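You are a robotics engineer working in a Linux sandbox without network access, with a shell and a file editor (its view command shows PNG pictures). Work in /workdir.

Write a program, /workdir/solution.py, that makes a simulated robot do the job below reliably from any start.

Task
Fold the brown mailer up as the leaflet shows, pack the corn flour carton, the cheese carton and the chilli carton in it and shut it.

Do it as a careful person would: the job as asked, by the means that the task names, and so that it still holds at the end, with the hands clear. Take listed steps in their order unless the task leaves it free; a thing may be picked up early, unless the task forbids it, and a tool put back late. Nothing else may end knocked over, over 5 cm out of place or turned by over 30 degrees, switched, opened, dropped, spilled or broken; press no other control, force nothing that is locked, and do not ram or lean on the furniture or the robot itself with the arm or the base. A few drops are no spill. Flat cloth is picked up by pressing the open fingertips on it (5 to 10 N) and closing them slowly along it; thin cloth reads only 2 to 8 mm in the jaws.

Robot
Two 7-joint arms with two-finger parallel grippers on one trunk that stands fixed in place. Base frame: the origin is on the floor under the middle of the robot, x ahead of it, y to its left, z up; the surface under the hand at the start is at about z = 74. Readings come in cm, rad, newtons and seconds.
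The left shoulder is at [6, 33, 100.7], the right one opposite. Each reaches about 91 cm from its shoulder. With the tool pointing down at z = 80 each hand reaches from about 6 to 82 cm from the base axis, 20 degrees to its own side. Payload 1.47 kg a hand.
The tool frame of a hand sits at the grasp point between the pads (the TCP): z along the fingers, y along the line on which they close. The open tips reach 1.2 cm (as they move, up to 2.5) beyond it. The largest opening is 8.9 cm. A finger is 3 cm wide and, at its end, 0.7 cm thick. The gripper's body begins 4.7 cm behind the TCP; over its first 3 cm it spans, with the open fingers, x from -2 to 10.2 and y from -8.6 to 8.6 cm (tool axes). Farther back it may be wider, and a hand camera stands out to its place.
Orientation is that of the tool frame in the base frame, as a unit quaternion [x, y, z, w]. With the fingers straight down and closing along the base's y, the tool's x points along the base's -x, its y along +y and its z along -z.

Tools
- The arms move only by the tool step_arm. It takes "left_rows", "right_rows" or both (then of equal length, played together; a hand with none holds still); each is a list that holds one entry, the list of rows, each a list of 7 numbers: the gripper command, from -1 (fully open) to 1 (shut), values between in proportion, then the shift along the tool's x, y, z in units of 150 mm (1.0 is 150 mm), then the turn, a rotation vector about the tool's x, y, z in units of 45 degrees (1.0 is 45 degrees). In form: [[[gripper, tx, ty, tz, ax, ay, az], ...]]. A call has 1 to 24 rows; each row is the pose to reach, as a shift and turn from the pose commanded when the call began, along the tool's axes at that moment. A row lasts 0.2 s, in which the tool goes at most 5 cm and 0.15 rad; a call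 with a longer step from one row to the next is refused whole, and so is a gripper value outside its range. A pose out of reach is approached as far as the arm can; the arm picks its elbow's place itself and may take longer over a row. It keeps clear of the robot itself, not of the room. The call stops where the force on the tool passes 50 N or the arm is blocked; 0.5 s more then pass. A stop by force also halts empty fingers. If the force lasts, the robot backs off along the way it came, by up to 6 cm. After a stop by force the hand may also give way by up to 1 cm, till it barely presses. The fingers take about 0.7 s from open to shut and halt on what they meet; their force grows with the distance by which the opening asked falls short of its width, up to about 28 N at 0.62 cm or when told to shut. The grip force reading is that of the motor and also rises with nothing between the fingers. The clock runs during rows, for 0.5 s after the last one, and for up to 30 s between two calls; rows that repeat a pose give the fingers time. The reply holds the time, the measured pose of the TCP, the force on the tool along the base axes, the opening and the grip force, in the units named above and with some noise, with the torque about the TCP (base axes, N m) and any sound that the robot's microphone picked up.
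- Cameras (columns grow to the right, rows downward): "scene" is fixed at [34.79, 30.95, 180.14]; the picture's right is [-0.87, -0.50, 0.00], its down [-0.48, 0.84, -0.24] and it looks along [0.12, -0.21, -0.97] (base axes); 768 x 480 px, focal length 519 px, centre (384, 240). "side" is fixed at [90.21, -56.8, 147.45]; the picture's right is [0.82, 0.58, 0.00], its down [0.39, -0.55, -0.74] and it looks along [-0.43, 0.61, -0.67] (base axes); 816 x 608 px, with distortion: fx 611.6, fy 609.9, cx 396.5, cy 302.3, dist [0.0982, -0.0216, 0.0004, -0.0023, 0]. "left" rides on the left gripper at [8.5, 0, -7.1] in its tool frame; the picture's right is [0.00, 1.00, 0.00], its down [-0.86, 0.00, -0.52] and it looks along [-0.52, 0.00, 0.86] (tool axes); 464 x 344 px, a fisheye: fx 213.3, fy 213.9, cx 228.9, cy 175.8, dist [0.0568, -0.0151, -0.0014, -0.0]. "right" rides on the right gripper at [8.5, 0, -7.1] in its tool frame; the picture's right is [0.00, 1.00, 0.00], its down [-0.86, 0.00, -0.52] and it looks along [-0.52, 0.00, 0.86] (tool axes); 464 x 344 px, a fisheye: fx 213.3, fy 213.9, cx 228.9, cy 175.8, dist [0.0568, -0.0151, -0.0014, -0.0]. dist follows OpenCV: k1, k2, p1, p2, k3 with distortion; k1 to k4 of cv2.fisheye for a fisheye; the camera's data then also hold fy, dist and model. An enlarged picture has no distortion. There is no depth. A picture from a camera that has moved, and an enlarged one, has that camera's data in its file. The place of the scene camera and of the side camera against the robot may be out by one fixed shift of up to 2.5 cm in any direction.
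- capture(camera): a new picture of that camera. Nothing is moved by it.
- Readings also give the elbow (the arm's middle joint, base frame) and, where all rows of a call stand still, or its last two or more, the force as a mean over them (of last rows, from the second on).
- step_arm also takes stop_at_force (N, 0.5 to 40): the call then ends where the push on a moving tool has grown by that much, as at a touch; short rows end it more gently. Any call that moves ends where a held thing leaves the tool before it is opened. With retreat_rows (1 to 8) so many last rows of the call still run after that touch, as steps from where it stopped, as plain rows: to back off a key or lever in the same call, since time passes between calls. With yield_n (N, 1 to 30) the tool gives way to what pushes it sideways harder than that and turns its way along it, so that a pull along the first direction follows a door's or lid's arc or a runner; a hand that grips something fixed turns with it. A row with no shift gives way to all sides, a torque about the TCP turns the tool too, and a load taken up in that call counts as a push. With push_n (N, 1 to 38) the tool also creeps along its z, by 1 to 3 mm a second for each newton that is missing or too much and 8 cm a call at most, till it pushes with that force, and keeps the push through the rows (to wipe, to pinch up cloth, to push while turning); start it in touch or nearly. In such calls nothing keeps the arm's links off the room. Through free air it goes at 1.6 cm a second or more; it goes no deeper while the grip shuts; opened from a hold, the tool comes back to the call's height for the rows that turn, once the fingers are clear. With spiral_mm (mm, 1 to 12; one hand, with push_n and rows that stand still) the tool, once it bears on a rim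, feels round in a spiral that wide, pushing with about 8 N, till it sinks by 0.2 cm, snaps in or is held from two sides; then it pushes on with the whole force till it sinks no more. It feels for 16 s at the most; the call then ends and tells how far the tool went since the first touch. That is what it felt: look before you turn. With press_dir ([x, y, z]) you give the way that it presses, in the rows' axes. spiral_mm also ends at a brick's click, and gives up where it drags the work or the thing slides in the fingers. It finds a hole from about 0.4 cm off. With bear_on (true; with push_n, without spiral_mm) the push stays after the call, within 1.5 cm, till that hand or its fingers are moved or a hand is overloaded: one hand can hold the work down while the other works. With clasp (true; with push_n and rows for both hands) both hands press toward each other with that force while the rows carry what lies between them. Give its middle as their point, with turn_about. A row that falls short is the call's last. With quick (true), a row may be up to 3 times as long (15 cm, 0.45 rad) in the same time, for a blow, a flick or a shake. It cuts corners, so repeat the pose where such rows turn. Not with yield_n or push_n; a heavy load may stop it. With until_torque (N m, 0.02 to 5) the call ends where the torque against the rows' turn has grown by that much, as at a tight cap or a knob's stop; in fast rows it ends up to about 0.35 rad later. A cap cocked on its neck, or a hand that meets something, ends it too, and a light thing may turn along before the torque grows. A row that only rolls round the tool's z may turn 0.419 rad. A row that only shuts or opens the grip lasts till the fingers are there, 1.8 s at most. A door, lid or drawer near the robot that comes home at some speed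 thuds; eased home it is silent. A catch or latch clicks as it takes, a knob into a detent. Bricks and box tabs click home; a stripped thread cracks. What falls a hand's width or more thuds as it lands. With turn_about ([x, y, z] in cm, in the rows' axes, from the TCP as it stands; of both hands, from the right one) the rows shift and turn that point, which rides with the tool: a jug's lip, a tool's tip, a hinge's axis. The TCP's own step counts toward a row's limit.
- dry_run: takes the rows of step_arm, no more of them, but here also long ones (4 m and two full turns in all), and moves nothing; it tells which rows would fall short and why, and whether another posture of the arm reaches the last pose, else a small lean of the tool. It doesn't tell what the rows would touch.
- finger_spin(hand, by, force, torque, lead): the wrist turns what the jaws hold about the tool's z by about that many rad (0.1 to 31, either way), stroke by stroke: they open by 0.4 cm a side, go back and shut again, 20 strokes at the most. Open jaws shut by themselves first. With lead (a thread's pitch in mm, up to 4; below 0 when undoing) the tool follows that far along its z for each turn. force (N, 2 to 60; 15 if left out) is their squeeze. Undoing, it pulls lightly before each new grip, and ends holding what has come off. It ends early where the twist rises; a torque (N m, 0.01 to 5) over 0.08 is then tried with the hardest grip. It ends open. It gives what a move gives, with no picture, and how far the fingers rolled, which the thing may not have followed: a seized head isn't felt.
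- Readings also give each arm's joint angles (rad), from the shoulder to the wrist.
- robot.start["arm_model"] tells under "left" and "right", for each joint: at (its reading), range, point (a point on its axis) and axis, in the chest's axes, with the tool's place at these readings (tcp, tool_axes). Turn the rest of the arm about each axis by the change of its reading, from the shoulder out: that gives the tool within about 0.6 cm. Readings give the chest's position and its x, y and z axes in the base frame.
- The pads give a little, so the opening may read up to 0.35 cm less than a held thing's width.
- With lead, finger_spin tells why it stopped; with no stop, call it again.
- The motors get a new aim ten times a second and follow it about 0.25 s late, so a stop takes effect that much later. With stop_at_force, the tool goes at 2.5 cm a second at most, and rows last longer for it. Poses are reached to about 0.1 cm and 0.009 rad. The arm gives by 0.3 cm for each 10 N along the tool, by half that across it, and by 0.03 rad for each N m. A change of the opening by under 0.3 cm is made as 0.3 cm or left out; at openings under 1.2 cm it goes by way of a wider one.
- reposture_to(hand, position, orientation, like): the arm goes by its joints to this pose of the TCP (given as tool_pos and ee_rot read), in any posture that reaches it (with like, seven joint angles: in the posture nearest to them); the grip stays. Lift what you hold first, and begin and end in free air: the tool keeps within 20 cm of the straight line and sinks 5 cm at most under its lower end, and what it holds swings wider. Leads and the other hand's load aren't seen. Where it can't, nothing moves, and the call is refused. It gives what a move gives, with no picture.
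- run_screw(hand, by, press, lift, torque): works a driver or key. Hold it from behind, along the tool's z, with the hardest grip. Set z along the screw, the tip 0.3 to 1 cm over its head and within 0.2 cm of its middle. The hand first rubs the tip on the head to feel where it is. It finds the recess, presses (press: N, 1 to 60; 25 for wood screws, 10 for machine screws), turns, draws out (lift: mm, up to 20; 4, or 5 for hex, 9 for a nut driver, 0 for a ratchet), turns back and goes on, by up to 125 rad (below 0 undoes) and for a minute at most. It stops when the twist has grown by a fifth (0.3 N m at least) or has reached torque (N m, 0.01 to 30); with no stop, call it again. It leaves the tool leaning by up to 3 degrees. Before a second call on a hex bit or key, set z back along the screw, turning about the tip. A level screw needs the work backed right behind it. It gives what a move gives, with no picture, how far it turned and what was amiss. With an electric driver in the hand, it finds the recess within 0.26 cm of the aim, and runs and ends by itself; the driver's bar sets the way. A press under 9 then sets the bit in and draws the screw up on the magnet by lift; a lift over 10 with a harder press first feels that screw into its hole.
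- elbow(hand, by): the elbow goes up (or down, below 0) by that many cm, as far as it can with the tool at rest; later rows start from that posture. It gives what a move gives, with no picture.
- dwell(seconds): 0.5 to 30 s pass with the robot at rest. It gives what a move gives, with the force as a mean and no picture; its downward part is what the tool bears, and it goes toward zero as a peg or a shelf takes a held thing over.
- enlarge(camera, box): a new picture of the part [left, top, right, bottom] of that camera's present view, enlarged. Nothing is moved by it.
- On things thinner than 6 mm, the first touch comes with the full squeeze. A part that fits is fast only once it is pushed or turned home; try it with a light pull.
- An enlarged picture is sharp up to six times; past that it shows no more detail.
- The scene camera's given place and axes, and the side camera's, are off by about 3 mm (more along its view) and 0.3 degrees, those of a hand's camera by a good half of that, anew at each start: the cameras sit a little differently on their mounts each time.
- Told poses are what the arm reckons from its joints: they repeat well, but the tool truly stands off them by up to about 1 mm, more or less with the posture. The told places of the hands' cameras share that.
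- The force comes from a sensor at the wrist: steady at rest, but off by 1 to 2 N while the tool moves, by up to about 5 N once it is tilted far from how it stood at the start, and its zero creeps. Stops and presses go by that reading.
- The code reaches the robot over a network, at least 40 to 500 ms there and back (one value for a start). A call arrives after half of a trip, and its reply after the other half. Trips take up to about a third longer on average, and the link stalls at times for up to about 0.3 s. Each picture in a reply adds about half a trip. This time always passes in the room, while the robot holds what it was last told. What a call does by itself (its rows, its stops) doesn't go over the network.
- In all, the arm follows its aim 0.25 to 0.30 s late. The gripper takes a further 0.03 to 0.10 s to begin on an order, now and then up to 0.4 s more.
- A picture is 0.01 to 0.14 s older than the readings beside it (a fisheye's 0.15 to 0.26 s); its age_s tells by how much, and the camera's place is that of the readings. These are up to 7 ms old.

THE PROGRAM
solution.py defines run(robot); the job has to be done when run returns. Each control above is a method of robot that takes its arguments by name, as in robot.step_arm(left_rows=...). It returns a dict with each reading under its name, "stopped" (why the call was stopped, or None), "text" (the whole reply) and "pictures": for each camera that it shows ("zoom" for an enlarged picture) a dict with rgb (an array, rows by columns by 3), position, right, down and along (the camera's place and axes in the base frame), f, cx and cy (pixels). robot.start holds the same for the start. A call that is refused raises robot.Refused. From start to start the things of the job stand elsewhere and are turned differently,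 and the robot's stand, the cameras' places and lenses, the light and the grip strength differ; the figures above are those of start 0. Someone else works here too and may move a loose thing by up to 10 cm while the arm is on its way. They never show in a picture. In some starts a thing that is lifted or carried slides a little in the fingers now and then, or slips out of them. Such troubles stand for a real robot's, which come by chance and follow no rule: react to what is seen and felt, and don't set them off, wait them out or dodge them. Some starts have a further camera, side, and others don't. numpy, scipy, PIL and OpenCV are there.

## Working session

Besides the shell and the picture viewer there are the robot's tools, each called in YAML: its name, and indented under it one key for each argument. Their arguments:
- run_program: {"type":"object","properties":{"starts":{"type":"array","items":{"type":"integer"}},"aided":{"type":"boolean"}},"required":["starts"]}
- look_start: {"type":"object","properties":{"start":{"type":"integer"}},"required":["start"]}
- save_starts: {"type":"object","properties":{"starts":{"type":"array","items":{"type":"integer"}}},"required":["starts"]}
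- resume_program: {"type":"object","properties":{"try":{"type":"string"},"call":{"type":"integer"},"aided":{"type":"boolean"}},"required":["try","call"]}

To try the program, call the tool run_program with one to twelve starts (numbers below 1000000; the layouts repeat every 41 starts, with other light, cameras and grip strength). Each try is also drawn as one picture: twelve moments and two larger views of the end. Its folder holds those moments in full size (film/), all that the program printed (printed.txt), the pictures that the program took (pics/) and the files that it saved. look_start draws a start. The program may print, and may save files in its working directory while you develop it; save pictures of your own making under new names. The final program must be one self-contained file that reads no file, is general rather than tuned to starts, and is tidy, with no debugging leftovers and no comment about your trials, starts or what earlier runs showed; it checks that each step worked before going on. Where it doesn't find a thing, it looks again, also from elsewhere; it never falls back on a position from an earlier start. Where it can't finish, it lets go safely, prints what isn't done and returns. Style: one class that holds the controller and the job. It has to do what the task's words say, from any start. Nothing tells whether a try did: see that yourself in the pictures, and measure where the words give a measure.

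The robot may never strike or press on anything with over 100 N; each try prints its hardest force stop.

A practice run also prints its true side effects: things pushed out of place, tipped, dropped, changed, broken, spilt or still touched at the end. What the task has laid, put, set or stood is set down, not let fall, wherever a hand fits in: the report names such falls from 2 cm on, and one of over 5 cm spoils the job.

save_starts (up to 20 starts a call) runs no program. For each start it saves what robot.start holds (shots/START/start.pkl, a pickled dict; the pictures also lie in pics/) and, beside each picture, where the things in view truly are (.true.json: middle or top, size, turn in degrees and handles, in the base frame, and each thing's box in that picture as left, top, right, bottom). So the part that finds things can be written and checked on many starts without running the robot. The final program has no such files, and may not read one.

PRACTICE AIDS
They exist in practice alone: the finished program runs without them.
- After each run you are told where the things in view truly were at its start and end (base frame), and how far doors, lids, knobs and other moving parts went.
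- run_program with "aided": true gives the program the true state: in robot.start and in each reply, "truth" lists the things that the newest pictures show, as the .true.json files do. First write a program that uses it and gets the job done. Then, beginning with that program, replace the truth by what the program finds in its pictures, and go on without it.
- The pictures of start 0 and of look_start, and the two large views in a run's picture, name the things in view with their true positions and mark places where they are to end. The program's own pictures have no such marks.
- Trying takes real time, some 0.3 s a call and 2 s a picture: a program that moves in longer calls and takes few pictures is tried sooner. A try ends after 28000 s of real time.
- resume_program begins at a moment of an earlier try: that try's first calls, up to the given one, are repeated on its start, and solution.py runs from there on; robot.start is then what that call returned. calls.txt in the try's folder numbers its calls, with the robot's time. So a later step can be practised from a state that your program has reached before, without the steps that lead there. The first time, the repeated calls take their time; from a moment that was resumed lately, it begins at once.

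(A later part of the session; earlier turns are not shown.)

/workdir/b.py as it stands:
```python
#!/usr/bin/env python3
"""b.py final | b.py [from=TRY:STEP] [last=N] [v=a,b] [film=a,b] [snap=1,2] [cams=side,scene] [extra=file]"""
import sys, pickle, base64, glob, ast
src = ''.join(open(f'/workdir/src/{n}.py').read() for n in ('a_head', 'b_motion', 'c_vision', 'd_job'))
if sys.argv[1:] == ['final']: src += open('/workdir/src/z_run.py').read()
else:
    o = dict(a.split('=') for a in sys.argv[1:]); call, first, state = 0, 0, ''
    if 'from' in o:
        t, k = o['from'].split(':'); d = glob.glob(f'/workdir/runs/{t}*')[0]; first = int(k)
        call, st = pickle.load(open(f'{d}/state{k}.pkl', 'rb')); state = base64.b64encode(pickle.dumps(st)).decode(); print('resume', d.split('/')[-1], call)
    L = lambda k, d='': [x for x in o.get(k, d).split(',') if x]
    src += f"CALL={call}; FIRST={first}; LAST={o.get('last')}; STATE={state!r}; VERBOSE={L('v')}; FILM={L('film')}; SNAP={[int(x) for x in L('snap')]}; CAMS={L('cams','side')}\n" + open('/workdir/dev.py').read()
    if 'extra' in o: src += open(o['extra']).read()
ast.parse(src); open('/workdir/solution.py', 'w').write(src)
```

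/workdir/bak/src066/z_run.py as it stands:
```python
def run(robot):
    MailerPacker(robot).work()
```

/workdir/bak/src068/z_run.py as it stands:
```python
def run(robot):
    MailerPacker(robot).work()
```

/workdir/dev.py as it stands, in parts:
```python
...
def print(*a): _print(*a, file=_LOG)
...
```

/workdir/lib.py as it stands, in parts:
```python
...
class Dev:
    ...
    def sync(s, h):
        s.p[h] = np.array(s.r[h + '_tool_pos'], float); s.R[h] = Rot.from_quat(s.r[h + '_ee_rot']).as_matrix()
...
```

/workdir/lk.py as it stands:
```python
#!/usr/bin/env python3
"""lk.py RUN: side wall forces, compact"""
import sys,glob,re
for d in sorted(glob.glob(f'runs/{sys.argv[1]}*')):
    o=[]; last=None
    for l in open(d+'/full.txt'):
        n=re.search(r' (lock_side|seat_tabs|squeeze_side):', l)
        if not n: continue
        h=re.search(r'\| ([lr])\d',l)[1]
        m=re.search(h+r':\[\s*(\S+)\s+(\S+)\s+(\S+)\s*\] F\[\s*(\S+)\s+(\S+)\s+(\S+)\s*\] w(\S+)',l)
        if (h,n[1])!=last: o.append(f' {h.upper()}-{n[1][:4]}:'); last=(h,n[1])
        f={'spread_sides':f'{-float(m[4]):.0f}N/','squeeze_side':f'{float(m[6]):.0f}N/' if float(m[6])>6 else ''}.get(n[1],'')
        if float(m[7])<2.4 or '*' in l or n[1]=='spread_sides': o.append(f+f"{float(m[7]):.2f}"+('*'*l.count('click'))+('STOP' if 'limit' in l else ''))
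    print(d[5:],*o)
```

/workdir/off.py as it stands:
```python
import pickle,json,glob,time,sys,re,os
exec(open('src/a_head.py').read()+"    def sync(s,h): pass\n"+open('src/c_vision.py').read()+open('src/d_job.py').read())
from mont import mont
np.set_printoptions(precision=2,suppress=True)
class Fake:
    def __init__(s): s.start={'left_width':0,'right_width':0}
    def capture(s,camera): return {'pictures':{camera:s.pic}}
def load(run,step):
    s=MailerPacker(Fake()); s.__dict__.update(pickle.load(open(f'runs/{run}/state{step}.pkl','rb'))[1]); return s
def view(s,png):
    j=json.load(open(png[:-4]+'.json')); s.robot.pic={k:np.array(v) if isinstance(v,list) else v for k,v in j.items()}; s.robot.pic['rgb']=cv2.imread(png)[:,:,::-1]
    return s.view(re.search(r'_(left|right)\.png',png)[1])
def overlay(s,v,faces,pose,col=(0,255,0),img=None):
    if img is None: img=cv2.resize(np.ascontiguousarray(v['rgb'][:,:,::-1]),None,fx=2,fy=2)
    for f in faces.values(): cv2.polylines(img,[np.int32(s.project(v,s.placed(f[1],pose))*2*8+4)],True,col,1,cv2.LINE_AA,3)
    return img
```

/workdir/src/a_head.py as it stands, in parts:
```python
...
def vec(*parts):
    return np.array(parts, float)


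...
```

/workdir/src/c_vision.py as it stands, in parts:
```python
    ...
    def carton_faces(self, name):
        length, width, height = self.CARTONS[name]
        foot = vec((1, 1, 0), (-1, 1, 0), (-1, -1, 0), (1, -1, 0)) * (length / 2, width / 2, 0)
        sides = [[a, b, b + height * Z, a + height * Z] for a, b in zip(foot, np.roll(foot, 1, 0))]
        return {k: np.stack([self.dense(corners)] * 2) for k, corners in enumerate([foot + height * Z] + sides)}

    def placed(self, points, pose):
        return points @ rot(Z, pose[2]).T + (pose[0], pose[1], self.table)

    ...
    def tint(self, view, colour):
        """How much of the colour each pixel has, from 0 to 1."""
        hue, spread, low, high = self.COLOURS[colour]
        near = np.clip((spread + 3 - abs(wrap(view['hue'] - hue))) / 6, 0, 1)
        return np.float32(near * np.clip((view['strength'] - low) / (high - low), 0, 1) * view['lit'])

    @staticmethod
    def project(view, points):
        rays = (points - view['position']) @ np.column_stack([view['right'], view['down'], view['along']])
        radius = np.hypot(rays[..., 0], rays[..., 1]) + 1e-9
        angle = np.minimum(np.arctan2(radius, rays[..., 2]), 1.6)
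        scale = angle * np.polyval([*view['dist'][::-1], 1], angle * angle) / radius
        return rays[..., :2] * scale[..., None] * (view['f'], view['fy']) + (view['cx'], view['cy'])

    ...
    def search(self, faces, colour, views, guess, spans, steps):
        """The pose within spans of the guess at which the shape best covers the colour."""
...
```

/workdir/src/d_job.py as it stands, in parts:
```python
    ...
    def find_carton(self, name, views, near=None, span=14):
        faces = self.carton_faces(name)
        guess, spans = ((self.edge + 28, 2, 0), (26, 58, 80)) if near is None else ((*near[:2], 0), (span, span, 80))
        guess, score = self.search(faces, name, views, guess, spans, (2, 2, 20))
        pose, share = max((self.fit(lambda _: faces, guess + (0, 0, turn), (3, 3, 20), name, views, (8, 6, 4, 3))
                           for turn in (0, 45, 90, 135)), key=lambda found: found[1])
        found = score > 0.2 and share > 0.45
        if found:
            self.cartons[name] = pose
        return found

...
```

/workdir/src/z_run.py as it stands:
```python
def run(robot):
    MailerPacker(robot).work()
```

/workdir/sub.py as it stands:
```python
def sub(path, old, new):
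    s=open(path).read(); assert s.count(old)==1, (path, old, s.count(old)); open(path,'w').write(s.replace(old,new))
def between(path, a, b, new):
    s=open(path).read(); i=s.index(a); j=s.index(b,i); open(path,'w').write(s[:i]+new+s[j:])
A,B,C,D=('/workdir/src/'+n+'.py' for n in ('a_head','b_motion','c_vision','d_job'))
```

View /workdir/v/c17.png

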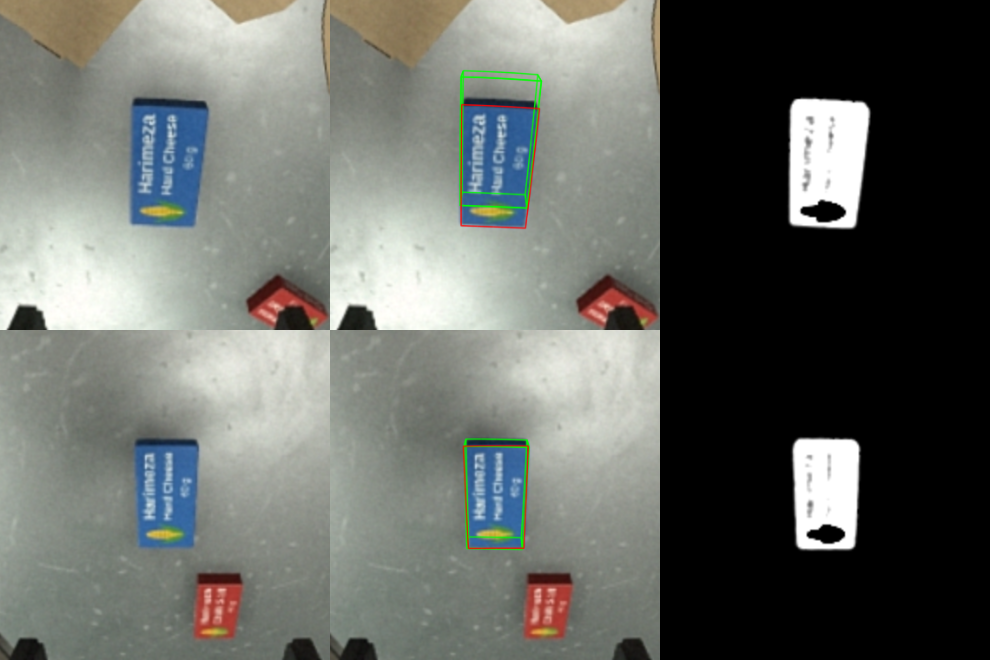

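```bash
cd /workdir && cp -r src bak/src069 && python3 - <<'E'
from sub import *
sub(C, '''        """How much of the colour each pixel has, from 0 to 1."""''', '''        """How much of the colour each pixel has, from 0 to 1. The print on a carton counts as its colour."""''')
sub(C, """        return np.float32(near * np.clip((view['strength'] - low) / (high - low), 0, 1) * view['lit'])
""", """        tint = np.float32(near * np.clip((view['strength'] - low) / (high - low), 0, 1) * view['lit'])
        if colour not in self.CARTONS:
            return tint
        solid = np.zeros_like(tint)
        for rim in cv2.findContours(np.uint8(tint > 0.5), cv2.RETR_EXTERNAL, cv2.CHAIN_APPROX_SIMPLE)[0]:
            hull = cv2.convexHull(rim)
            if cv2.contourArea(rim) > 0.6 * cv2.contourArea(hull):
                cv2.fillConvexPoly(solid, hull, 1)
        return np.maximum(tint, cv2.erode(solid, np.ones((3, 3))))
""")
sub(D, """        guess, score = self.search(faces, name, views, guess, spans, (2, 2, 20))
""", """        guess, _ = self.search(faces, name, views, guess, spans, (2, 2, 20))
        guess, score = self.search(faces, name, views, guess, (2, 2, 20), (0.5, 0.5, 10))
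""")
E
cat > o3.py <<'E'
exec(open('off.py').read())
New=MailerPacker
ns={}; exec(open('bak/src069/a_head.py').read()+"    def sync(s,h): pass\n"+open('bak/src069/c_vision.py').read()+open('bak/src069/d_job.py').read(),ns); Old=ns['MailerPacker']
rng=np.random.default_rng(0); ims=[]
for run in ('066_start9','066_start15','066_start16','066_start17'):
    s=load(run,2); o=Old(Fake()); o.__dict__.update(pickle.load(open(f'runs/{run}/state2.pkl','rb'))[1])
    for png in sorted(glob.glob(f'runs/{run}/pics/*.png')):
        if not re.search('left|right',png) or '000_' in png: continue
        j=json.load(open(png[:-4]+'.json'))
        if j['position'][2]>103 or abs(j['position'][1])<17: continue
        v=view(s,png); p=v['position']+v['along']*(v['position'][2]-75)/-v['along'][2]
        if abs(p[1]+3)<24: continue
        for name in s.CARTONS:
            if s.tint(v,name)[40:260,150:310].sum()<600: continue
            if not s.find_carton(name,[v],p): continue
            ref=s.cartons[name].copy(); res={}
            for tag,m in (('old',o),('new',s)):
                e=[]
                for k in range(4):
                    ok=m.find_carton(name,[v],ref+np.append(rng.uniform(-1,1,2),0),4); e.append(np.linalg.norm((m.cartons[name]-ref)[:2]) if ok else 9)
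                res[tag]=round(max(e),1)
            print(run[9:],png[-13:-4],name[:4],ref.round(1),res)
            f=s.carton_faces(name); im=overlay(s,v,f,ref); c=(s.project(v,s.placed(vec(0,0,1)[None],ref))[0]*2).astype(int); y0,x0=np.clip(c[1]-120,0,448),np.clip(c[0]-120,0,688)
            ims.append(cv2.resize(im[y0:y0+240,x0:x0+240],(150,150)))
ims+= [ims[0]*0]*(-len(ims)%8)
cv2.imwrite('v/c17.png',np.vstack([np.hstack(ims[i:i+8]) for i in range(0,len(ims),8)]))
E
python3 o3.py | awk '{$3="";$4="";$5="";$6="";print}' | cut -c1-70 | sed 's/np.float64//g' | paste - - | head -30
```

```text
9 006_right     19.6] {'old': (1.2), 'new': (0.0)}	9 /020_left     -71.1] {'old': (0.0), 'new': (0.0)
9 /292_left     {'old': (1.7), 'new': (0.0)}	9 326_right     -51.3] {'old': (0.1), 'new': (0.1)
9 360_right     -20.3] {'old': (0.1), 'new': (0.1)	15 006_right     45.5] {'old': (0.1), 'new': (0.0)
15 032_right     -19.6] {'old': (0.0), 'new': (0.0	15 032_right     -21.6] {'old': (1.9), 'new': (0.0
15 035_right     -19.9] {'old': (0.0), 'new': (0.0	15 035_right     -21.6] {'old': (1.8), 'new': (0.0
15 /335_left     -74.8] {'old': (0.0), 'new': (0.0	15 369_right     -19.8] {'old': (0.1), 'new': (0.0
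15 369_right     -21.6] {'old': (0.1), 'new': (0.1	15 403_right     -19.1] {'old': (0.0), 'new': (0.0
16 006_right     69.8] {'old': (0.0), 'new': (0.0)	16 006_right     48.9] {'old': (0.0), 'new': (0.0)
16 021_right     -21.5] {'old': (0.1), 'new': (0.0	16 021_right     47.8] {'old': (0.0), 'new': (0.0)
17 006_right     14.4] {'old': (0.0), 'new': (0.0)	17 017_right     -19.7] {'old': (1.7), 'new': (0.0
17 020_right     -77.9] {'old': (0.0), 'new': (0.0	17 020_right     -20.6] {'old': (0.0), 'new': (0.0
17 032_right     -19.9] {'old': (0.1), 'new': (0.0	17 032_right     -20.9] {'old': (0.1), 'new': (0.1
17 034_right     -19.7] {'old': (1.8), 'new': (0.0	17 034_right     -20.9] {'old': (1.8), 'new': (0.0
17 /276_left     -69.7] {'old': (0.0), 'new': (0.0	17 309_right     -19.9] {'old': (0.0), 'new': (0.0
17 309_right     -20.2] {'old': (0.1), 'new': (0.0	17 351_right     -19. ] {'old': (1.6), 'new': (0.0
```

View /workdir/v/c17.png

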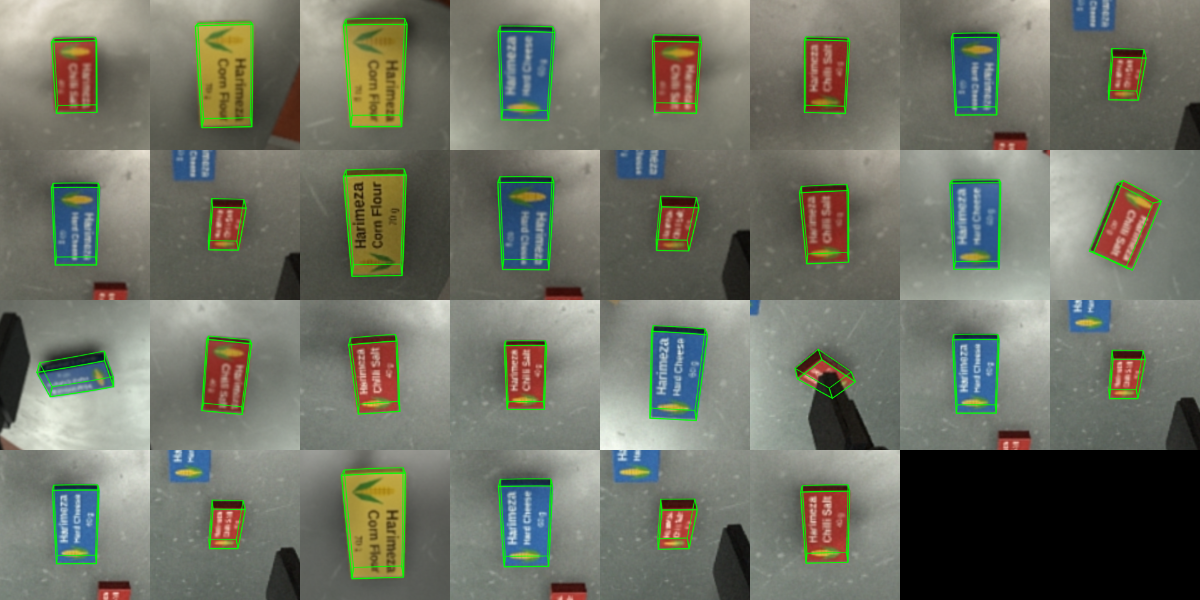

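```bash
cd /workdir; ./b.py snap=15 cams=scene,side v=peel
```

```text
(no output)
```

run_program:
  starts: [19,2,6,12]
  aided: true

```text
start 19: the program ran to its end; ended at 807 s after 379 calls; force stops 0; side effects: none; picture: runs/070_start19/film.png
truly, at the start (base frame, cm): brown mailer middle [42.0, -1.0, 74.1], turned -56.0 degrees; corn flour carton middle [46.1, 29.9, 75.0], turned -137.0 degrees; brown mailer inside top [42.3, -0.7, 74.3], turned -56.0 degrees; cheese carton middle [36.1, -26.1, 74.9], turned 166.0 degrees; chilli carton middle [49.9, -30.0, 74.9], turned 159.0 degrees; brown mailer left back ear middle [42.4, 15.4, 74.1], turned to 0.0 degrees (shut 90.0, open 0.0); brown mailer back wall middle [50.0, 4.4, 74.1], turned to -0.0 degrees (shut 90.0, open 0.0); brown mailer left outer wall middle [34.1, 10.7, 74.1], turned to 0.0 degrees (shut 90.0, open 0.0); brown mailer left lid wing middle [51.1, 19.9, 74.1], turned to 0.0 degrees (shut 90.0, open 0.0); brown mailer right front ear middle [41.5, -17.4, 74.1], turned to -0.0 degrees (shut 90.0, open 0.0); brown mailer lid middle [57.8, 9.7, 74.1], turned to 0.0 degrees (shut 90.0, open 0.0); brown mailer left wall top middle [32.1, 13.7, 74.1], turned to 0.0 degrees (shut 90.0, open 0.0); brown mailer right inner wall middle [53.8, -18.5, 74.1], turned to 0.0 degrees (shut 90.0, open 0.0); brown mailer right wall top middle [51.8, -15.6, 74.1], turned to 0.0 degrees (shut 90.0, open 0.0); brown mailer right outer wall middle [49.8, -12.7, 74.1], turned to 0.0 degrees (shut 90.0, open 0.0); brown mailer left inner wall middle [30.1, 16.6, 74.1], turned to 0.0 degrees (shut 90.0, open 0.0)
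truly, at the end (base frame, cm): brown mailer right wall top middle [46.2, -14.0, 80.7], turned to 89.1 degrees (shut 90.0, open 0.0); brown mailer left wall top middle [44.7, 7.0, 80.7], turned to 88.9 degrees (shut 90.0, open 0.0); brown mailer right outer wall middle [46.2, -14.4, 77.4], turned to 89.6 degrees (shut 90.0, open 0.0); brown mailer right lid wing middle [46.1, -13.2, 78.0], turned to 89.1 degrees (shut 90.0, open 0.0); brown mailer right inner wall middle [46.2, -13.6, 77.5], turned to 90.3 degrees (shut 90.0, open 0.0); brown mailer left outer wall middle [44.6, 7.3, 77.4], turned to 89.6 degrees (shut 90.0, open 0.0); brown mailer left lid wing middle [44.7, 6.2, 78.0], turned to 89.1 degrees (shut 90.0, open 0.0); brown mailer left inner wall middle [44.7, 6.6, 77.5], turned to 90.4 degrees (shut 90.0, open 0.0); brown mailer lid middle [45.4, -3.5, 80.4], turned to 91.0 degrees (shut 90.0, open 0.0); brown mailer front wall middle [39.0, -4.0, 77.4], turned to 89.2 degrees (shut 90.0, open 0.0); brown mailer tuck flap middle [39.3, -4.0, 77.3], turned to 88.7 degrees (shut 90.0, open 0.0); brown mailer back wall middle [51.7, -3.1, 77.4], turned to 91.2 degrees (shut 90.0, open 0.0)
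truly, parts that move: brown mailer left back ear turns from 90 (shut) to 0 (open) degrees: 0 at the start, -4.5 to 161.8 on the way, 89.6 at the end; brown mailer back wall turns from 90 (shut) to 0 (open) degrees: -0 at the start, -0 to 137.5 on the way, 91.2 at the end; brown mailer left outer wall turns from 90 (shut) to 0 (open) degrees: 0 at the start, 0 to 90.5 on the way, 89.6 at the end; brown mailer left lid wing turns from 90 (shut) to 0 (open) degrees: 0 at the start, -0.3 to 165 on the way, 89.1 at the end; brown mailer right front ear turns from 90 (shut) to 0 (open) degrees: -0 at the start, -6.1 to 162.5 on the way, 89.6 at the end; brown mailer lid turns from 90 (shut) to 0 (open) degrees: 0 at the start, -19.2 to 91 on the way, 91 at the end; brown mailer left wall top turns from 90 (shut) to 0 (open) degrees: 0 at the start, -0.1 to 98.9 on the way, 88.9 at the end; brown mailer right inner wall turns from 90 (shut) to 0 (open) degrees: 0 at the start, -0.1 to 109.8 on the way, 90.3 at the end

start 2: the program ran to its end; ended at 798 s after 388 calls; force stops 0; side effects: none; picture: runs/070_start2/film.png
truly, at the start (base frame, cm): brown mailer middle [51.6, 3.9, 74.1], turned -150.0 degrees; corn flour carton middle [45.0, 40.5, 75.0], turned 86.0 degrees; brown mailer inside top [51.8, 3.5, 74.3], turned -150.0 degrees; cheese carton middle [40.2, -34.5, 74.9], turned 27.0 degrees; chilli carton middle [36.3, -20.8, 74.9], turned 55.0 degrees; brown mailer right lid wing middle [50.8, -18.9, 74.1], turned to 0.0 degrees (shut 90.0, open 0.0); brown mailer right back ear middle [44.9, -11.1, 74.1], turned to 0.0 degrees (shut 90.0, open 0.0); brown mailer front wall middle [46.8, 12.2, 74.1], turned to 0.0 degrees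 (shut 90.0, open 0.0); brown mailer right inner wall middle [33.3, -6.8, 74.1], turned to 0.0 degrees (shut 90.0, open 0.0); brown mailer right front ear middle [35.3, 5.4, 74.1], turned to -0.0 degrees (shut 90.0, open 0.0); brown mailer right wall top middle [36.3, -5.0, 74.1], turned to 0.0 degrees (shut 90.0, open 0.0); brown mailer left front ear middle [58.4, 18.8, 74.1], turned to -0.0 degrees (shut 90.0, open 0.0); brown mailer right outer wall middle [39.4, -3.2, 74.1], turned to 0.0 degrees (shut 90.0, open 0.0); brown mailer lid middle [61.3, -12.7, 74.1], turned to 0.0 degrees (shut 90.0, open 0.0); brown mailer left outer wall middle [63.8, 11.0, 74.1], turned to 0.0 degrees (shut 90.0, open 0.0); brown mailer back wall middle [56.5, -4.5, 74.1], turned to -0.0 degrees (shut 90.0, open 0.0)
truly, at the end (base frame, cm): brown mailer left wall top middle [45.4, 7.0, 80.7], turned to 89.0 degrees (shut 90.0, open 0.0); brown mailer right wall top middle [46.7, -14.0, 80.7], turned to 89.6 degrees (shut 90.0, open 0.0); brown mailer left outer wall middle [45.4, 7.3, 77.4], turned to 89.6 degrees (shut 90.0, open 0.0); brown mailer right outer wall middle [46.7, -14.4, 77.4], turned to 89.6 degrees (shut 90.0, open 0.0); brown mailer left lid wing middle [45.5, 6.2, 78.0], turned to 89.1 degrees (shut 90.0, open 0.0); brown mailer right lid wing middle [46.7, -13.3, 78.0], turned to 89.1 degrees (shut 90.0, open 0.0); brown mailer left inner wall middle [45.5, 6.6, 77.5], turned to 90.4 degrees (shut 90.0, open 0.0); brown mailer right inner wall middle [46.7, -13.7, 77.5], turned to 89.8 degrees (shut 90.0, open 0.0); brown mailer lid middle [46.1, -3.5, 80.4], turned to 91.0 degrees (shut 90.0, open 0.0); brown mailer front wall middle [39.6, -3.9, 77.4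], turned to 89.2 degrees (shut 90.0, open 0.0); brown mailer tuck flap middle [39.9, -3.9, 77.3], turned to 88.7 degrees (shut 90.0, open 0.0); brown mailer back wall middle [52.4, -3.2, 77.4], turned to 91.2 degrees (shut 90.0, open 0.0)
truly, parts that move: brown mailer right lid wing turns from 90 (shut) to 0 (open) degrees: 0 at the start, -2.7 to 163.6 on the way, 89.1 at the end; brown mailer right back ear turns from 90 (shut) to 0 (open) degrees: 0 at the start, -5.3 to 157.9 on the way, 89.6 at the end; brown mailer front wall turns from 90 (shut) to 0 (open) degrees: 0 at the start, 0 to 134.7 on the way, 89.2 at the end; brown mailer right inner wall turns from 90 (shut) to 0 (open) degrees: 0 at the start, -0.1 to 109 on the way, 89.8 at the end; brown mailer right front ear turns from 90 (shut) to 0 (open) degrees: -0 at the start, -1.3 to 165.1 on the way, 89.6 at the end; brown mailer right wall top turns from 90 (shut) to 0 (open) degrees: 0 at the start, 0 to 99 on the way, 89.6 at the end; brown mailer left front ear turns from 90 (shut) to 0 (open) degrees: -0 at the start, -1.3 to 172 on the way, 89.6 at the end; brown mailer right outer wall turns from 90 (shut) to 0 (open) degrees: 0 at the start, 0 to 96.8 on the way, 89.6 at the end

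start 6: the program ran to its end; ended at 760 s after 361 calls; force stops 0; side effects: none; picture: runs/070_start6/film.png
truly, at the start (base frame, cm): brown mailer middle [51.4, 10.6, 74.1], turned -93.0 degrees; corn flour carton middle [52.4, 47.3, 75.0], turned 92.0 degrees; brown mailer inside top [51.8, 10.6, 74.3], turned -93.0 degrees; cheese carton middle [47.2, -25.0, 74.9], turned 36.0 degrees; chilli carton middle [69.6, -19.0, 74.9], turned -163.0 degrees; brown mailer right inner wall middle [50.3, -10.6, 74.1], turned to 0.0 degrees (shut 90.0, open 0.0); brown mailer right wall top middle [50.5, -7.1, 74.1], turned to 0.0 degrees (shut 90.0, open 0.0); brown mailer left front ear middle [42.6, 24.4, 74.1], turned to -0.0 degrees (shut 90.0, open 0.0); brown mailer right outer wall middle [50.7, -3.5, 74.1], turned to 0.0 degrees (shut 90.0, open 0.0); brown mailer right back ear middle [60.2, -3.3, 74.1], turned to 0.0 degrees (shut 90.0, open 0.0); brown mailer left outer wall middle [52.2, 24.7, 74.1], turned to 0.0 degrees (shut 90.0, open 0.0); brown mailer left wall top middle [52.4, 28.2, 74.1], turned to 0.0 degrees (shut 90.0, open 0.0); brown mailer left inner wall middle [52.6, 31.8, 74.1], turned to 0.0 degrees (shut 90.0, open 0.0); brown mailer front wall middle [41.8, 11.1, 74.1], turned to 0.0 degrees (shut 90.0, open 0.0); brown mailer right front ear middle [41.2, -2.3, 74.1], turned to -0.0 degrees (shut 90.0, open 0.0); brown mailer right lid wing middle [70.0, -2.6, 74.1], turned to 0.0 degrees (shut 90.0, open 0.0)
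truly, at the end (base frame, cm): brown mailer right wall top middle [47.9, -13.7, 80.7], turned to 88.7 degrees (shut 90.0, open 0.0); brown mailer left wall top middle [47.8, 7.3, 80.6], turned to 91.4 degrees (shut 90.0, open 0.0); brown mailer right outer wall middle [47.9, -14.1, 77.4], turned to 89.6 degrees (shut 90.0, open 0.0); brown mailer left outer wall middle [47.8, 7.6, 77.4], turned to 89.6 degrees (shut 90.0, open 0.0); brown mailer right lid wing middle [47.9, -13.0, 78.0], turned to 89.1 degrees (shut 90.0, open 0.0); brown mailer left lid wing middle [47.9, 6.5, 78.0], turned to 89.1 degrees (shut 90.0, open 0.0); brown mailer right inner wall middle [47.9, -13.4, 77.5], turned to 90.7 degrees (shut 90.0, open 0.0); brown mailer left inner wall middle [47.8, 6.9, 77.4], turned to 87.9 degrees (shut 90.0, open 0.0); brown mailer lid middle [47.9, -3.2, 80.4], turned to 90.9 degrees (shut 90.0, open 0.0); brown mailer front wall middle [41.4, -3.2, 77.4], turned to 89.2 degrees (shut 90.0, open 0.0); brown mailer tuck flap middle [41.7, -3.2, 77.3], turned to 88.7 degrees (shut 90.0, open 0.0); brown mailer back wall middle [54.2, -3.2, 77.4], turned to 91.2 degrees (shut 90.0, open 0.0)
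truly, parts that move: brown mailer right inner wall turns from 90 (shut) to 0 (open) degrees: 0 at the start, -0.1 to 108.4 on the way, 90.7 at the end; brown mailer right wall top turns from 90 (shut) to 0 (open) degrees: 0 at the start, 0 to 99.2 on the way, 88.7 at the end; brown mailer left front ear turns from 90 (shut) to 0 (open) degrees: -0 at the start, -0 to 172 on the way, 89.6 at the end; brown mailer right outer wall turns from 90 (shut) to 0 (open) degrees: 0 at the start, 0 to 97.5 on the way, 89.6 at the end; brown mailer right back ear turns from 90 (shut) to 0 (open) degrees: 0 at the start, -4.7 to 158.1 on the way, 89.6 at the end; brown mailer left outer wall turns from 90 (shut) to 0 (open) degrees: 0 at the start, 0 to 90.9 on the way, 89.6 at the end; brown mailer left wall top turns from 90 (shut) to 0 (open) degrees: 0 at the start, -0.1 to 99.1 on the way, 91.4 at the end; brown mailer left inner wall turns from 90 (shut) to 0 (open) degrees: 0 at the start, 0 to 103.3 on the way, 87.9 at the end

start 12: the program ran to its end; ended at 598 s after 252 calls; force stops 0; side effects: none; picture: runs/070_start12/film.png
truly, at the start (base frame, cm): brown mailer middle [47.6, -5.0, 74.1], turned -103.0 degrees; corn flour carton middle [51.3, 31.9, 75.0], turned 40.0 degrees; brown mailer inside top [47.9, -5.1, 74.3], turned -103.0 degrees; cheese carton middle [46.0, -37.6, 74.9], turned -8.0 degrees; chilli carton middle [75.0, -25.9, 74.9], turned 178.0 degrees; brown mailer right inner wall middle [42.7, -25.7, 74.1], turned to 0.0 degrees (shut 90.0, open 0.0); brown mailer right wall top middle [43.5, -22.2, 74.1], turned to 0.0 degrees (shut 90.0, open 0.0); brown mailer right back ear middle [53.8, -20.2, 74.1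], turned to 0.0 degrees (shut 90.0, open 0.0); brown mailer right outer wall middle [44.3, -18.8, 74.1], turned to 0.0 degrees (shut 90.0, open 0.0); brown mailer right lid wing middle [63.5, -21.3, 74.1], turned to 0.0 degrees (shut 90.0, open 0.0); brown mailer right front ear middle [35.2, -15.9, 74.1], turned to -0.0 degrees (shut 90.0, open 0.0); brown mailer left front ear middle [41.4, 10.2, 74.1], turned to -0.0 degrees (shut 90.0, open 0.0); brown mailer back wall middle [57.0, -7.2, 74.1], turned to -0.0 degrees (shut 90.0, open 0.0); brown mailer front wall middle [38.2, -2.8, 74.1], turned to 0.0 degrees (shut 90.0, open 0.0); brown mailer left outer wall middle [50.8, 8.7, 74.1], turned to 0.0 degrees (shut 90.0, open 0.0); brown mailer lid middle [66.2, -9.4, 74.1], turned to -0.0 degrees (shut 90.0, open 0.0)
truly, at the end (base frame, cm): brown mailer middle [47.6, -4.5, 76.1], turned -89.0 degrees; corn flour carton middle [51.0, 32.9, 75.0], turned 20.0 degrees; brown mailer inside top [48.0, -4.5, 76.3], turned -89.0 degrees; cheese carton middle [47.0, -39.0, 74.9], turned -20.0 degrees; chilli carton middle [65.1, -39.1, 74.9], turned 160.0 degrees; brown mailer right wall top middle [47.8, -15.1, 84.9], turned to 38.4 degrees (shut 90.0, open 0.0); brown mailer right inner wall middle [47.8, -11.8, 84.3], turned to 68.4 degrees (shut 90.0, open 0.0); brown mailer right outer wall middle [47.8, -15.3, 81.4], turned to 78.4 degrees (shut 90.0, open 0.0); brown mailer right back ear middle [52.2, -14.3, 81.7], turned to 86.2 degrees (shut 90.0, open 0.0); brown mailer right front ear middle [43.5, -14.4, 81.7], turned to 86.1 degrees (shut 90.0, open 0.0); brown mailer right lid wing middle [57.3, -14.0, 90.6], turned to 1.2 degrees (shut 90.0, open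 0.0); brown mailer left lid wing middle [56.9, 9.8, 86.2], turned to -0.7 degrees (shut 90.0, open 0.0); brown mailer left back ear middle [51.8, 6.9, 77.8], turned to 81.9 degrees (shut 90.0, open 0.0); brown mailer left front ear middle [43.1, 6.6, 77.8], turned to 85.1 degrees (shut 90.0, open 0.0); brown mailer left wall top middle [47.3, 12.2, 77.3], turned to 1.1 degrees (shut 90.0, open 0.0); brown mailer left inner wall middle [47.3, 15.3, 79.1], turned to 1.1 degrees (shut 90.0, open 0.0)
truly, parts that move: brown mailer right inner wall turns from 90 (shut) to 0 (open) degrees: 0 at the start, -0.1 to 116.3 on the way, 68.4 at the end; brown mailer right wall top turns from 90 (shut) to 0 (open) degrees: 0 at the start, 0 to 71.9 on the way, 38.4 at the end; brown mailer right back ear turns from 90 (shut) to 0 (open) degrees: 0 at the start, -4.8 to 159.9 on the way, 86.2 at the end; brown mailer right outer wall turns from 90 (shut) to 0 (open) degrees: 0 at the start, 0 to 97 on the way, 78.4 at the end; brown mailer right lid wing turns from 90 (shut) to 0 (open) degrees: 0 at the start, -3 to 6.6 on the way, 1.2 at the end; brown mailer right front ear turns from 90 (shut) to 0 (open) degrees: -0 at the start, -6.4 to 169.6 on the way, 86.1 at the end; brown mailer left front ear turns from 90 (shut) to 0 (open) degrees: -0 at the start, -6.4 to 170.9 on the way, 85.1 at the end; brown mailer back wall turns from 90 (shut) to 0 (open) degrees: -0 at the start, -0 to 137.8 on the way, 81.4 at the end
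```

```bash
cd /workdir && ./sm.py 070; ./lk.py 070
```

```text
== 070_start12
<0@0> 
edge 35.0 [ 47.5 -4.9 -103.3] {'corn flour': array([51.2, 31.8, 39.8]), 'cheese': array([ 46.1, -37.5, -7.2]), 'chilli': array([ 75. , -26. , -5.2])}
<1@3> <2@47> <3@61> 
UNTWIST right [-0.1 -0.3 0.2 2.3 0.1 1.1 -3.1] [ 1.1 -0.8 -0.7 2.1 -0.4 1.6 -2.6]
p6.9 p4.4 p0.1 <4@87> BW86 L8 BW36 FW28 <5@107> <6@113> FW71 BW70 <7@128> FW57 RFE88 BW53 FW75 RBE82 LFE89 LBE86 <8@159> BW65 LOW43 ROW43 <9@190> 
FAILED RuntimeError('the right side wall did not lock')
[fail #248] M47.8,-3.4,-90 LBE=84 LFE=88 LOW=38 RBE=90 RFE=90 RIW=107 ROW=89 RWT=59
== 070_start19
<0@0> 
edge 25.25 [ 42. -1. -55.8] {'corn flour': array([46. , 30.1, 43.6]), 'cheese': array([ 36.2, -26.3, -12.8]), 'chilli': array([ 50.1, -30.1, -21.6])}
<1@3> <2@36> <3@50> p7.9 p4.3 p-0.1 <4@78> BW84 L7 BW34 FW28 <5@98> <6@117> FW71 BW68 <7@132> FW58 RFE84 BW51 FW75 RBE81 LFE88 LBE84 <8@162> BW64 LOW42 ROW42 <9@190> HL click#208 <10@215> BW86 FW87 RBE90 RFE90 RIW89 ROW90 RWT90 click#229 LIW90 LOW90 LWT89 <11@243> LBE90 corn -2.6 true(-2.7,0.3,z75.3,0) corn -6.2 true(-6.3,0.4,z75.3,-4) <12@276> chee 2.6 true(2.7,-0.2,z75.2,0) chee 6.5 true(6.5,-0.2,z75.2,1) <13@309> chil 0.2 true(0.3,-0.1,z75.2,1) <14@334> RLW85 L-4 <15@365> LLW87 
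[end #379] M45.4,-3.5,-86 BW=91 FW=89 LFE=90 LIW=90 LLW=89 LOW=90 LWT=89 L=91 RBE=90 RFE=90 RIW=90 RLW=89 ROW=90 RWT=89 TF=89
DONE #379 t=806 real=1398
== 070_start2
<0@0> 
edge 25.0 [ 51.8 3.8 -150. ] {'corn flour': array([45.1, 40.4, 85.3]), 'cheese': array([ 40.2, -34.5, 26. ]), 'chilli': array([ 36.3, -20.8, 57.1])}
<1@3> <2@25> HL HL HL <3@60> 
UNTWIST right [-0.1 -0.6 0.2 2.5 0.1 1.2 -3.1] [ 1.1 -0.8 -0.7 2.1 -0.4 1.6 -2.6]
p6.6 p4.5 p-0.5 <4@86> BW85 L7 BW35 FW28 <5@104> <6@123> FW70 BW69 <7@137> FW57 RFE85 BW51 FW75 RBE81 LFE88 LBE85 <8@167> BW66 LOW42 ROW42 <9@195> click#210 
UNTWIST left [ 2.6 0.4 -2.4 2.3 0.3 1.2 -3.1] [ 1.1 -0.8 -0.7 2.1 -0.4 1.6 -2.6]
<10@220> BW88 FW88 RBE90 RIW89 ROW90 RWT90 click#232 LIW91 LOW90 LWT89 <11@246> corn -2.9 true(-3.0,0.2,z75.3,0) corn -6.0 true(-6.1,0.2,z75.3,-1) <12@278> chee 2.9 true(2.9,0.2,z75.2,0) chee 6.3 true(6.4,0.4,z75.2,2) <13@320> chil 0.5 true(0.5,0.4,z75.2,1) <14@344> RLW86 L-3 <15@374> LLW89 
[end #388] M46.1,-3.5,-87 BW=91 FW=89 LFE=90 LIW=90 LLW=89 LOW=90 LWT=89 L=91 RBE=90 RFE=90 RIW=90 RLW=89 ROW=90 RWT=90 TF=89
DONE #388 t=797 real=1374
== 070_start6
<0@0> 
UNTWIST right [-1.1 0.6 1.5 1.9 -0.6 1.3 -2.5] [ 1.1 -0.7 -0.7 2.1 -0.4 1.6 -2.6]
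carton chilli True [ 68.9 -19.1 25.3] ([69.6, -19.0, 74.9], -163.0)
edge 34.75 [ 51.2 10.6 -93.3] {'corn flour': array([52.4, 47.3, 90.5]), 'cheese': array([ 47.1, -24.9, 34.7]), 'chilli': array([ 68.9, -19.1, 25.3])}
<1@5> HL <2@27> <3@41> p6.6 p7.6 p4.5 p-0.1 <4@65> BW84 L6 BW35 FW28 <5@84> <6@89> FW68 BW69 <7@103> FW54 RFE87 BW51 FW75 RBE81 LFE89 LBE83 <8@133> BW64 LOW42 ROW42 <9@164> click#179 <10@187> BW89 FW91 RBE90 RIW90 ROW90 RWT90 HL click#199 LBE90 LIW88 LOW90 LWT92 <11@216> corn -2.9 true(-3.0,0.6,z75.3,-1) corn -6.2 true(-6.2,0.7,z75.3,-7) <12@258> chee 2.7 true(2.7,-0.1,z75.2,0) chee 6.2 true(6.3,-0.1,z75.2,0) <13@291> chil 0.3 true(0.3,-0.3,z75.2,-1) <14@316> RLW87 <15@347> LLW87 
[end #361] M47.8,-3.2,-90 BW=91 FW=89 LFE=90 LIW=88 LLW=89 LOW=90 LWT=91 L=91 RBE=90 RFE=90 RIW=91 RLW=89 ROW=90 RWT=89 TF=89
DONE #361 t=760 real=1352
070_start12  R-lock: 1.56  R-sque: 0.93  R-seat: 1.35 1.35 1.32 1.32 1.35  R-sque: 0.93  R-seat: 1.35 1.32 1.32 1.32 1.32  R-sque: 0.93  R-seat: 1.35 1.32 1.35 1.32 1.35  R-sque: 0.93  R-seat: 1.35 1.32 1.35 1.35 1.35  R-sque: 0.96  R-seat: 1.35 1.32 1.41 1.41 1.35
070_start19  R-lock:  R-sque: 6N/2.16 0.96  R-seat: 1.33 1.33 1.36** 1.36 1.40  R-sque: 0.96  L-lock:  L-sque: 2.08 0.92  L-seat: 1.33 1.33 1.36** 1.33 1.40
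070_start2  R-lock: 2.09  R-sque: 8N/0.96  R-seat: 1.37 1.37 1.37** 1.37 1.39  R-sque: 0.96  L-lock:  L-sque: 0.91  L-seat: 1.32 1.39 1.44** 1.44 1.49
070_start6  R-lock: 2.20  R-sque: 8N/0.97  R-seat: 1.36 1.36 1.41** 1.41 1.47  R-sque: 0.92  L-lock: 2.35  L-sque: 7N/1.41 1.96 0.92**  L-seat: 1.32 1.32 1.36 1.36 1.41
```

```bash
cd /workdir && grep "clamp_ears\|lock_side\|squeeze_side\|start_roll\|let_go\|seat_tabs" runs/070_start12/full.txt | cut -d'|' -f1 | cut -c4-150 | awk 'NR<=22 || /let_go:/'; for k in 19 2 6; do grep "clamp_ears\|lock_side" runs/070_start$k/full.txt | cut -d'|' -f1 | cut -c4-120 | head -5; done; grep "loc#18" runs/070_start12/log.txt; ls runs/070_start12/pics | tail -12 | grep png
```

```text
#174 let_go_wall:912 r:[ 5.7 -7.2  2.9] F[-0.1  0.  -0.2] w3.99  
#175 let_go_wall:913 r:[ 8.7 -7.1 11.9] F[0.3 0.1 0.5] w3.99  
#191 start_roll:963 r:[22.6 -0.   2.1] F[-0.2 -0.1  0. ] w0.0  
#192 start_roll:964 r:[11.4 -0.  11.2] F[ 0.3 -0.1  0.1] w0.0  
#193 start_roll:965 r:[ 8.6 -0.   7.2] F[0.  0.2 2.9] w6.03  
#195 let_go_wall:912 l:[ 5.7 -7.   2.9] F[-0.1 -0.1 -0.6] w3.99  
#196 let_go_wall:913 l:[ 8.7 -6.9 11.9] F[ 0.  -0.3 -0.5] w3.99  
#197 clamp_ears:970 l:[10.7  0.6  6.6] F[-0.3  0.3 -0.3] w8.88  
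#198 clamp_ears:971 l:[10.7  0.7  5.7] F[0.1 0.4 5. ] w8.97  
#199 clamp_ears:972 l:[10.6 -0.   5.1] F[ 0.5 -1.3  7.4] w4.65  
#200 lock_side:1001 l:[10.6 -0.   5.1] F[ 0.4 -1.2  7.7] w4.65 r:[9.5 0.  1.5] F[-1.9  0.5 -0.6] w2.67  
#201 lock_side:1002 l:[10.6 -0.   5.1] F[ 0.2 -1.   7.5] w4.65 r:[10.2 -0.   1.5] F[-2.3 -0.1 -1.4] w1.56  
#202 squeeze_side:982 l:[10.6 -0.   5.1] F[ 0.1 -0.5  7. ] w4.59 r:[10.5 -0.   1.5] F[ 1.1  0.7 -0.8] w0.93  
#203 seat_tabs:990 l:[10.6 -0.   5.1] F[-0.4 -0.3  6.8] w4.59 r:[10.5 -0.   1.5] F[-1.4  0.3  0.5] w1.35  
#204 seat_tabs:991 l:[10.6 -0.   5.1] F[-0.1 -0.2  6.8] w4.59 r:[10.5  0.3  2. ] F[-1.2 -0.5 -0.6] w1.35  
#205 seat_tabs:992 l:[10.6 -0.   5.1] F[ 0.  -0.2  6.7] w4.59 r:[10.4  0.3  1.5] F[ 1.6 -3.7 11.7] w1.32  
#206 seat_tabs:992 l:[10.6 -0.   5.1] F[-0.1 -0.2  6.7] w4.59 r:[10.4  0.3  1.5] F[ 1.1 -2.8  9.6] w1.32  
#207 seat_tabs:993 l:[10.6 -0.   5.1] F[-0.1  0.1  6.2] w4.59 r:[10.3  0.3  1.5] F[ 5.7 -7.2 26.6] w1.35  
#208 seat_tabs:994 l:[10.6 -0.   5.1] F[ 0.  -0.5  6.8] w4.59 r:[10.3  0.3  1.5] F[0.1 0.6 0.5] w2.43  
#209 seat_tabs:995 l:[10.6 -0.   5.1] F[-0.4 -0.2  6.5] w4.59 r:[10.4 -0.   2.4] F[-1.3  0.3 -0.7] w2.49  
#210 seat_tabs:996 l:[10.6 -0.   5.1] F[-0.8 -0.1  6.4] w4.59 r:[10.4 -0.   2.3] F[-1.2 -0.2  0. ] w2.49  
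#211 squeeze_side:982 l:[10.6 -0.   5.1] F[ 0.1 -0.4  6.8] w4.59 r:[10.5 -0.   1.5] F[ 1.7  0.9 -0.5] w0.93  
#249 let_go:1161 l:[10.5  0.   5.1] F[-0.3  0.2  5. ] w5.76  
#250 let_go:1162 l:[10.7 -0.2 12.6] F[0.1 0.5 0.1] w5.61  
#251 let_go:1161 r:[10.4  0.1  2.3] F[-0.5  0.4  0. ] w3.48  
#252 let_go:1162 r:[10.4  0.  10.3] F[-0.2  0.6 -0.4] w3.48  
#197 clamp_ears:970 l:[10.7  0.6  6.6] F[-0.3 -0.4  0.4] w8.88 r:[8.6 0.  7.2] F[-0.1 -0.2  3.1] w6.01  
#198 clamp_ears:971 l:[10.6  0.8  5.7] F[0.2 0.2 4.7] w8.96  
#199 clamp_ears:972 l:[10.6  0.1  5.8] F[ 0.9 -0.7  7.6] w4.49  
#200 lock_side:1001 l:[10.6  0.1  5.8] F[-0.1 -0.6  8.1] w4.45 r:[9.5 0.  1.5] F[-2.9 -0.3  1.5] w2.92  
#202 lock_side:1002 l:[10.6  0.1  5.8] F[ 0.1 -0.3  3. ] w4.36 r:[10.2  0.   1.5] F[-1.2 -0.8  2.6] w2.44 ['HELD-LEFT
#202 clamp_ears:970 l:[10.7  0.6  6.6] F[ 1.  -0.2 -0.5] w8.88  
#203 clamp_ears:971 l:[10.6  0.8  5.7] F[0.7 0.7 5.2] w8.95  
#204 clamp_ears:972 l:[10.7 -0.   5.7] F[ 0.8 -0.3  7.6] w4.39  
#205 lock_side:1001 l:[10.7 -0.   5.7] F[0.4 0.2 5.8] w4.39 r:[9.5 0.  1.5] F[-1.7 -0.6  1.1] w2.88  
#206 lock_side:1002 l:[10.7 -0.   5.7] F[-1.   0.3  5.8] w4.39 r:[10.2 -0.   1.5] F[-3.8 -0.4  1.5] w2.09  
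#171 clamp_ears:970 l:[10.7  0.6  6.6] F[ 0.  -0.2  0. ] w8.84  
#172 clamp_ears:971 l:[10.7  0.8  5.7] F[ 0.5 -0.5  4.9] w8.95  
#173 clamp_ears:972 l:[10.7  0.   5.1] F[-0.2  0.3  6.8] w4.51  
#174 lock_side:1001 l:[10.7  0.   5.1] F[-0.1 -0.1  7.1] w4.51 r:[9.5 0.  1.5] F[-2.8  0.2  1.4] w2.88  
#175 lock_side:1002 l:[10.7  0.   5.1] F[-1.  -0.7  8.4] w4.55 r:[10.2 -0.   1.5] F[-3.7 -1.   3.6] w2.2  
  loc#181 err -0.1,0.1,0 sh0.93 L~-0 B~65 | M47.9,-3.4,-89 BW=65 FW=75 LBE=86 LFE=89 LOW=42 RBE=82 RFE=88
210_left.png
215_left.png
219_right.png
229_right.png
291_scene.png
292_side.png
```

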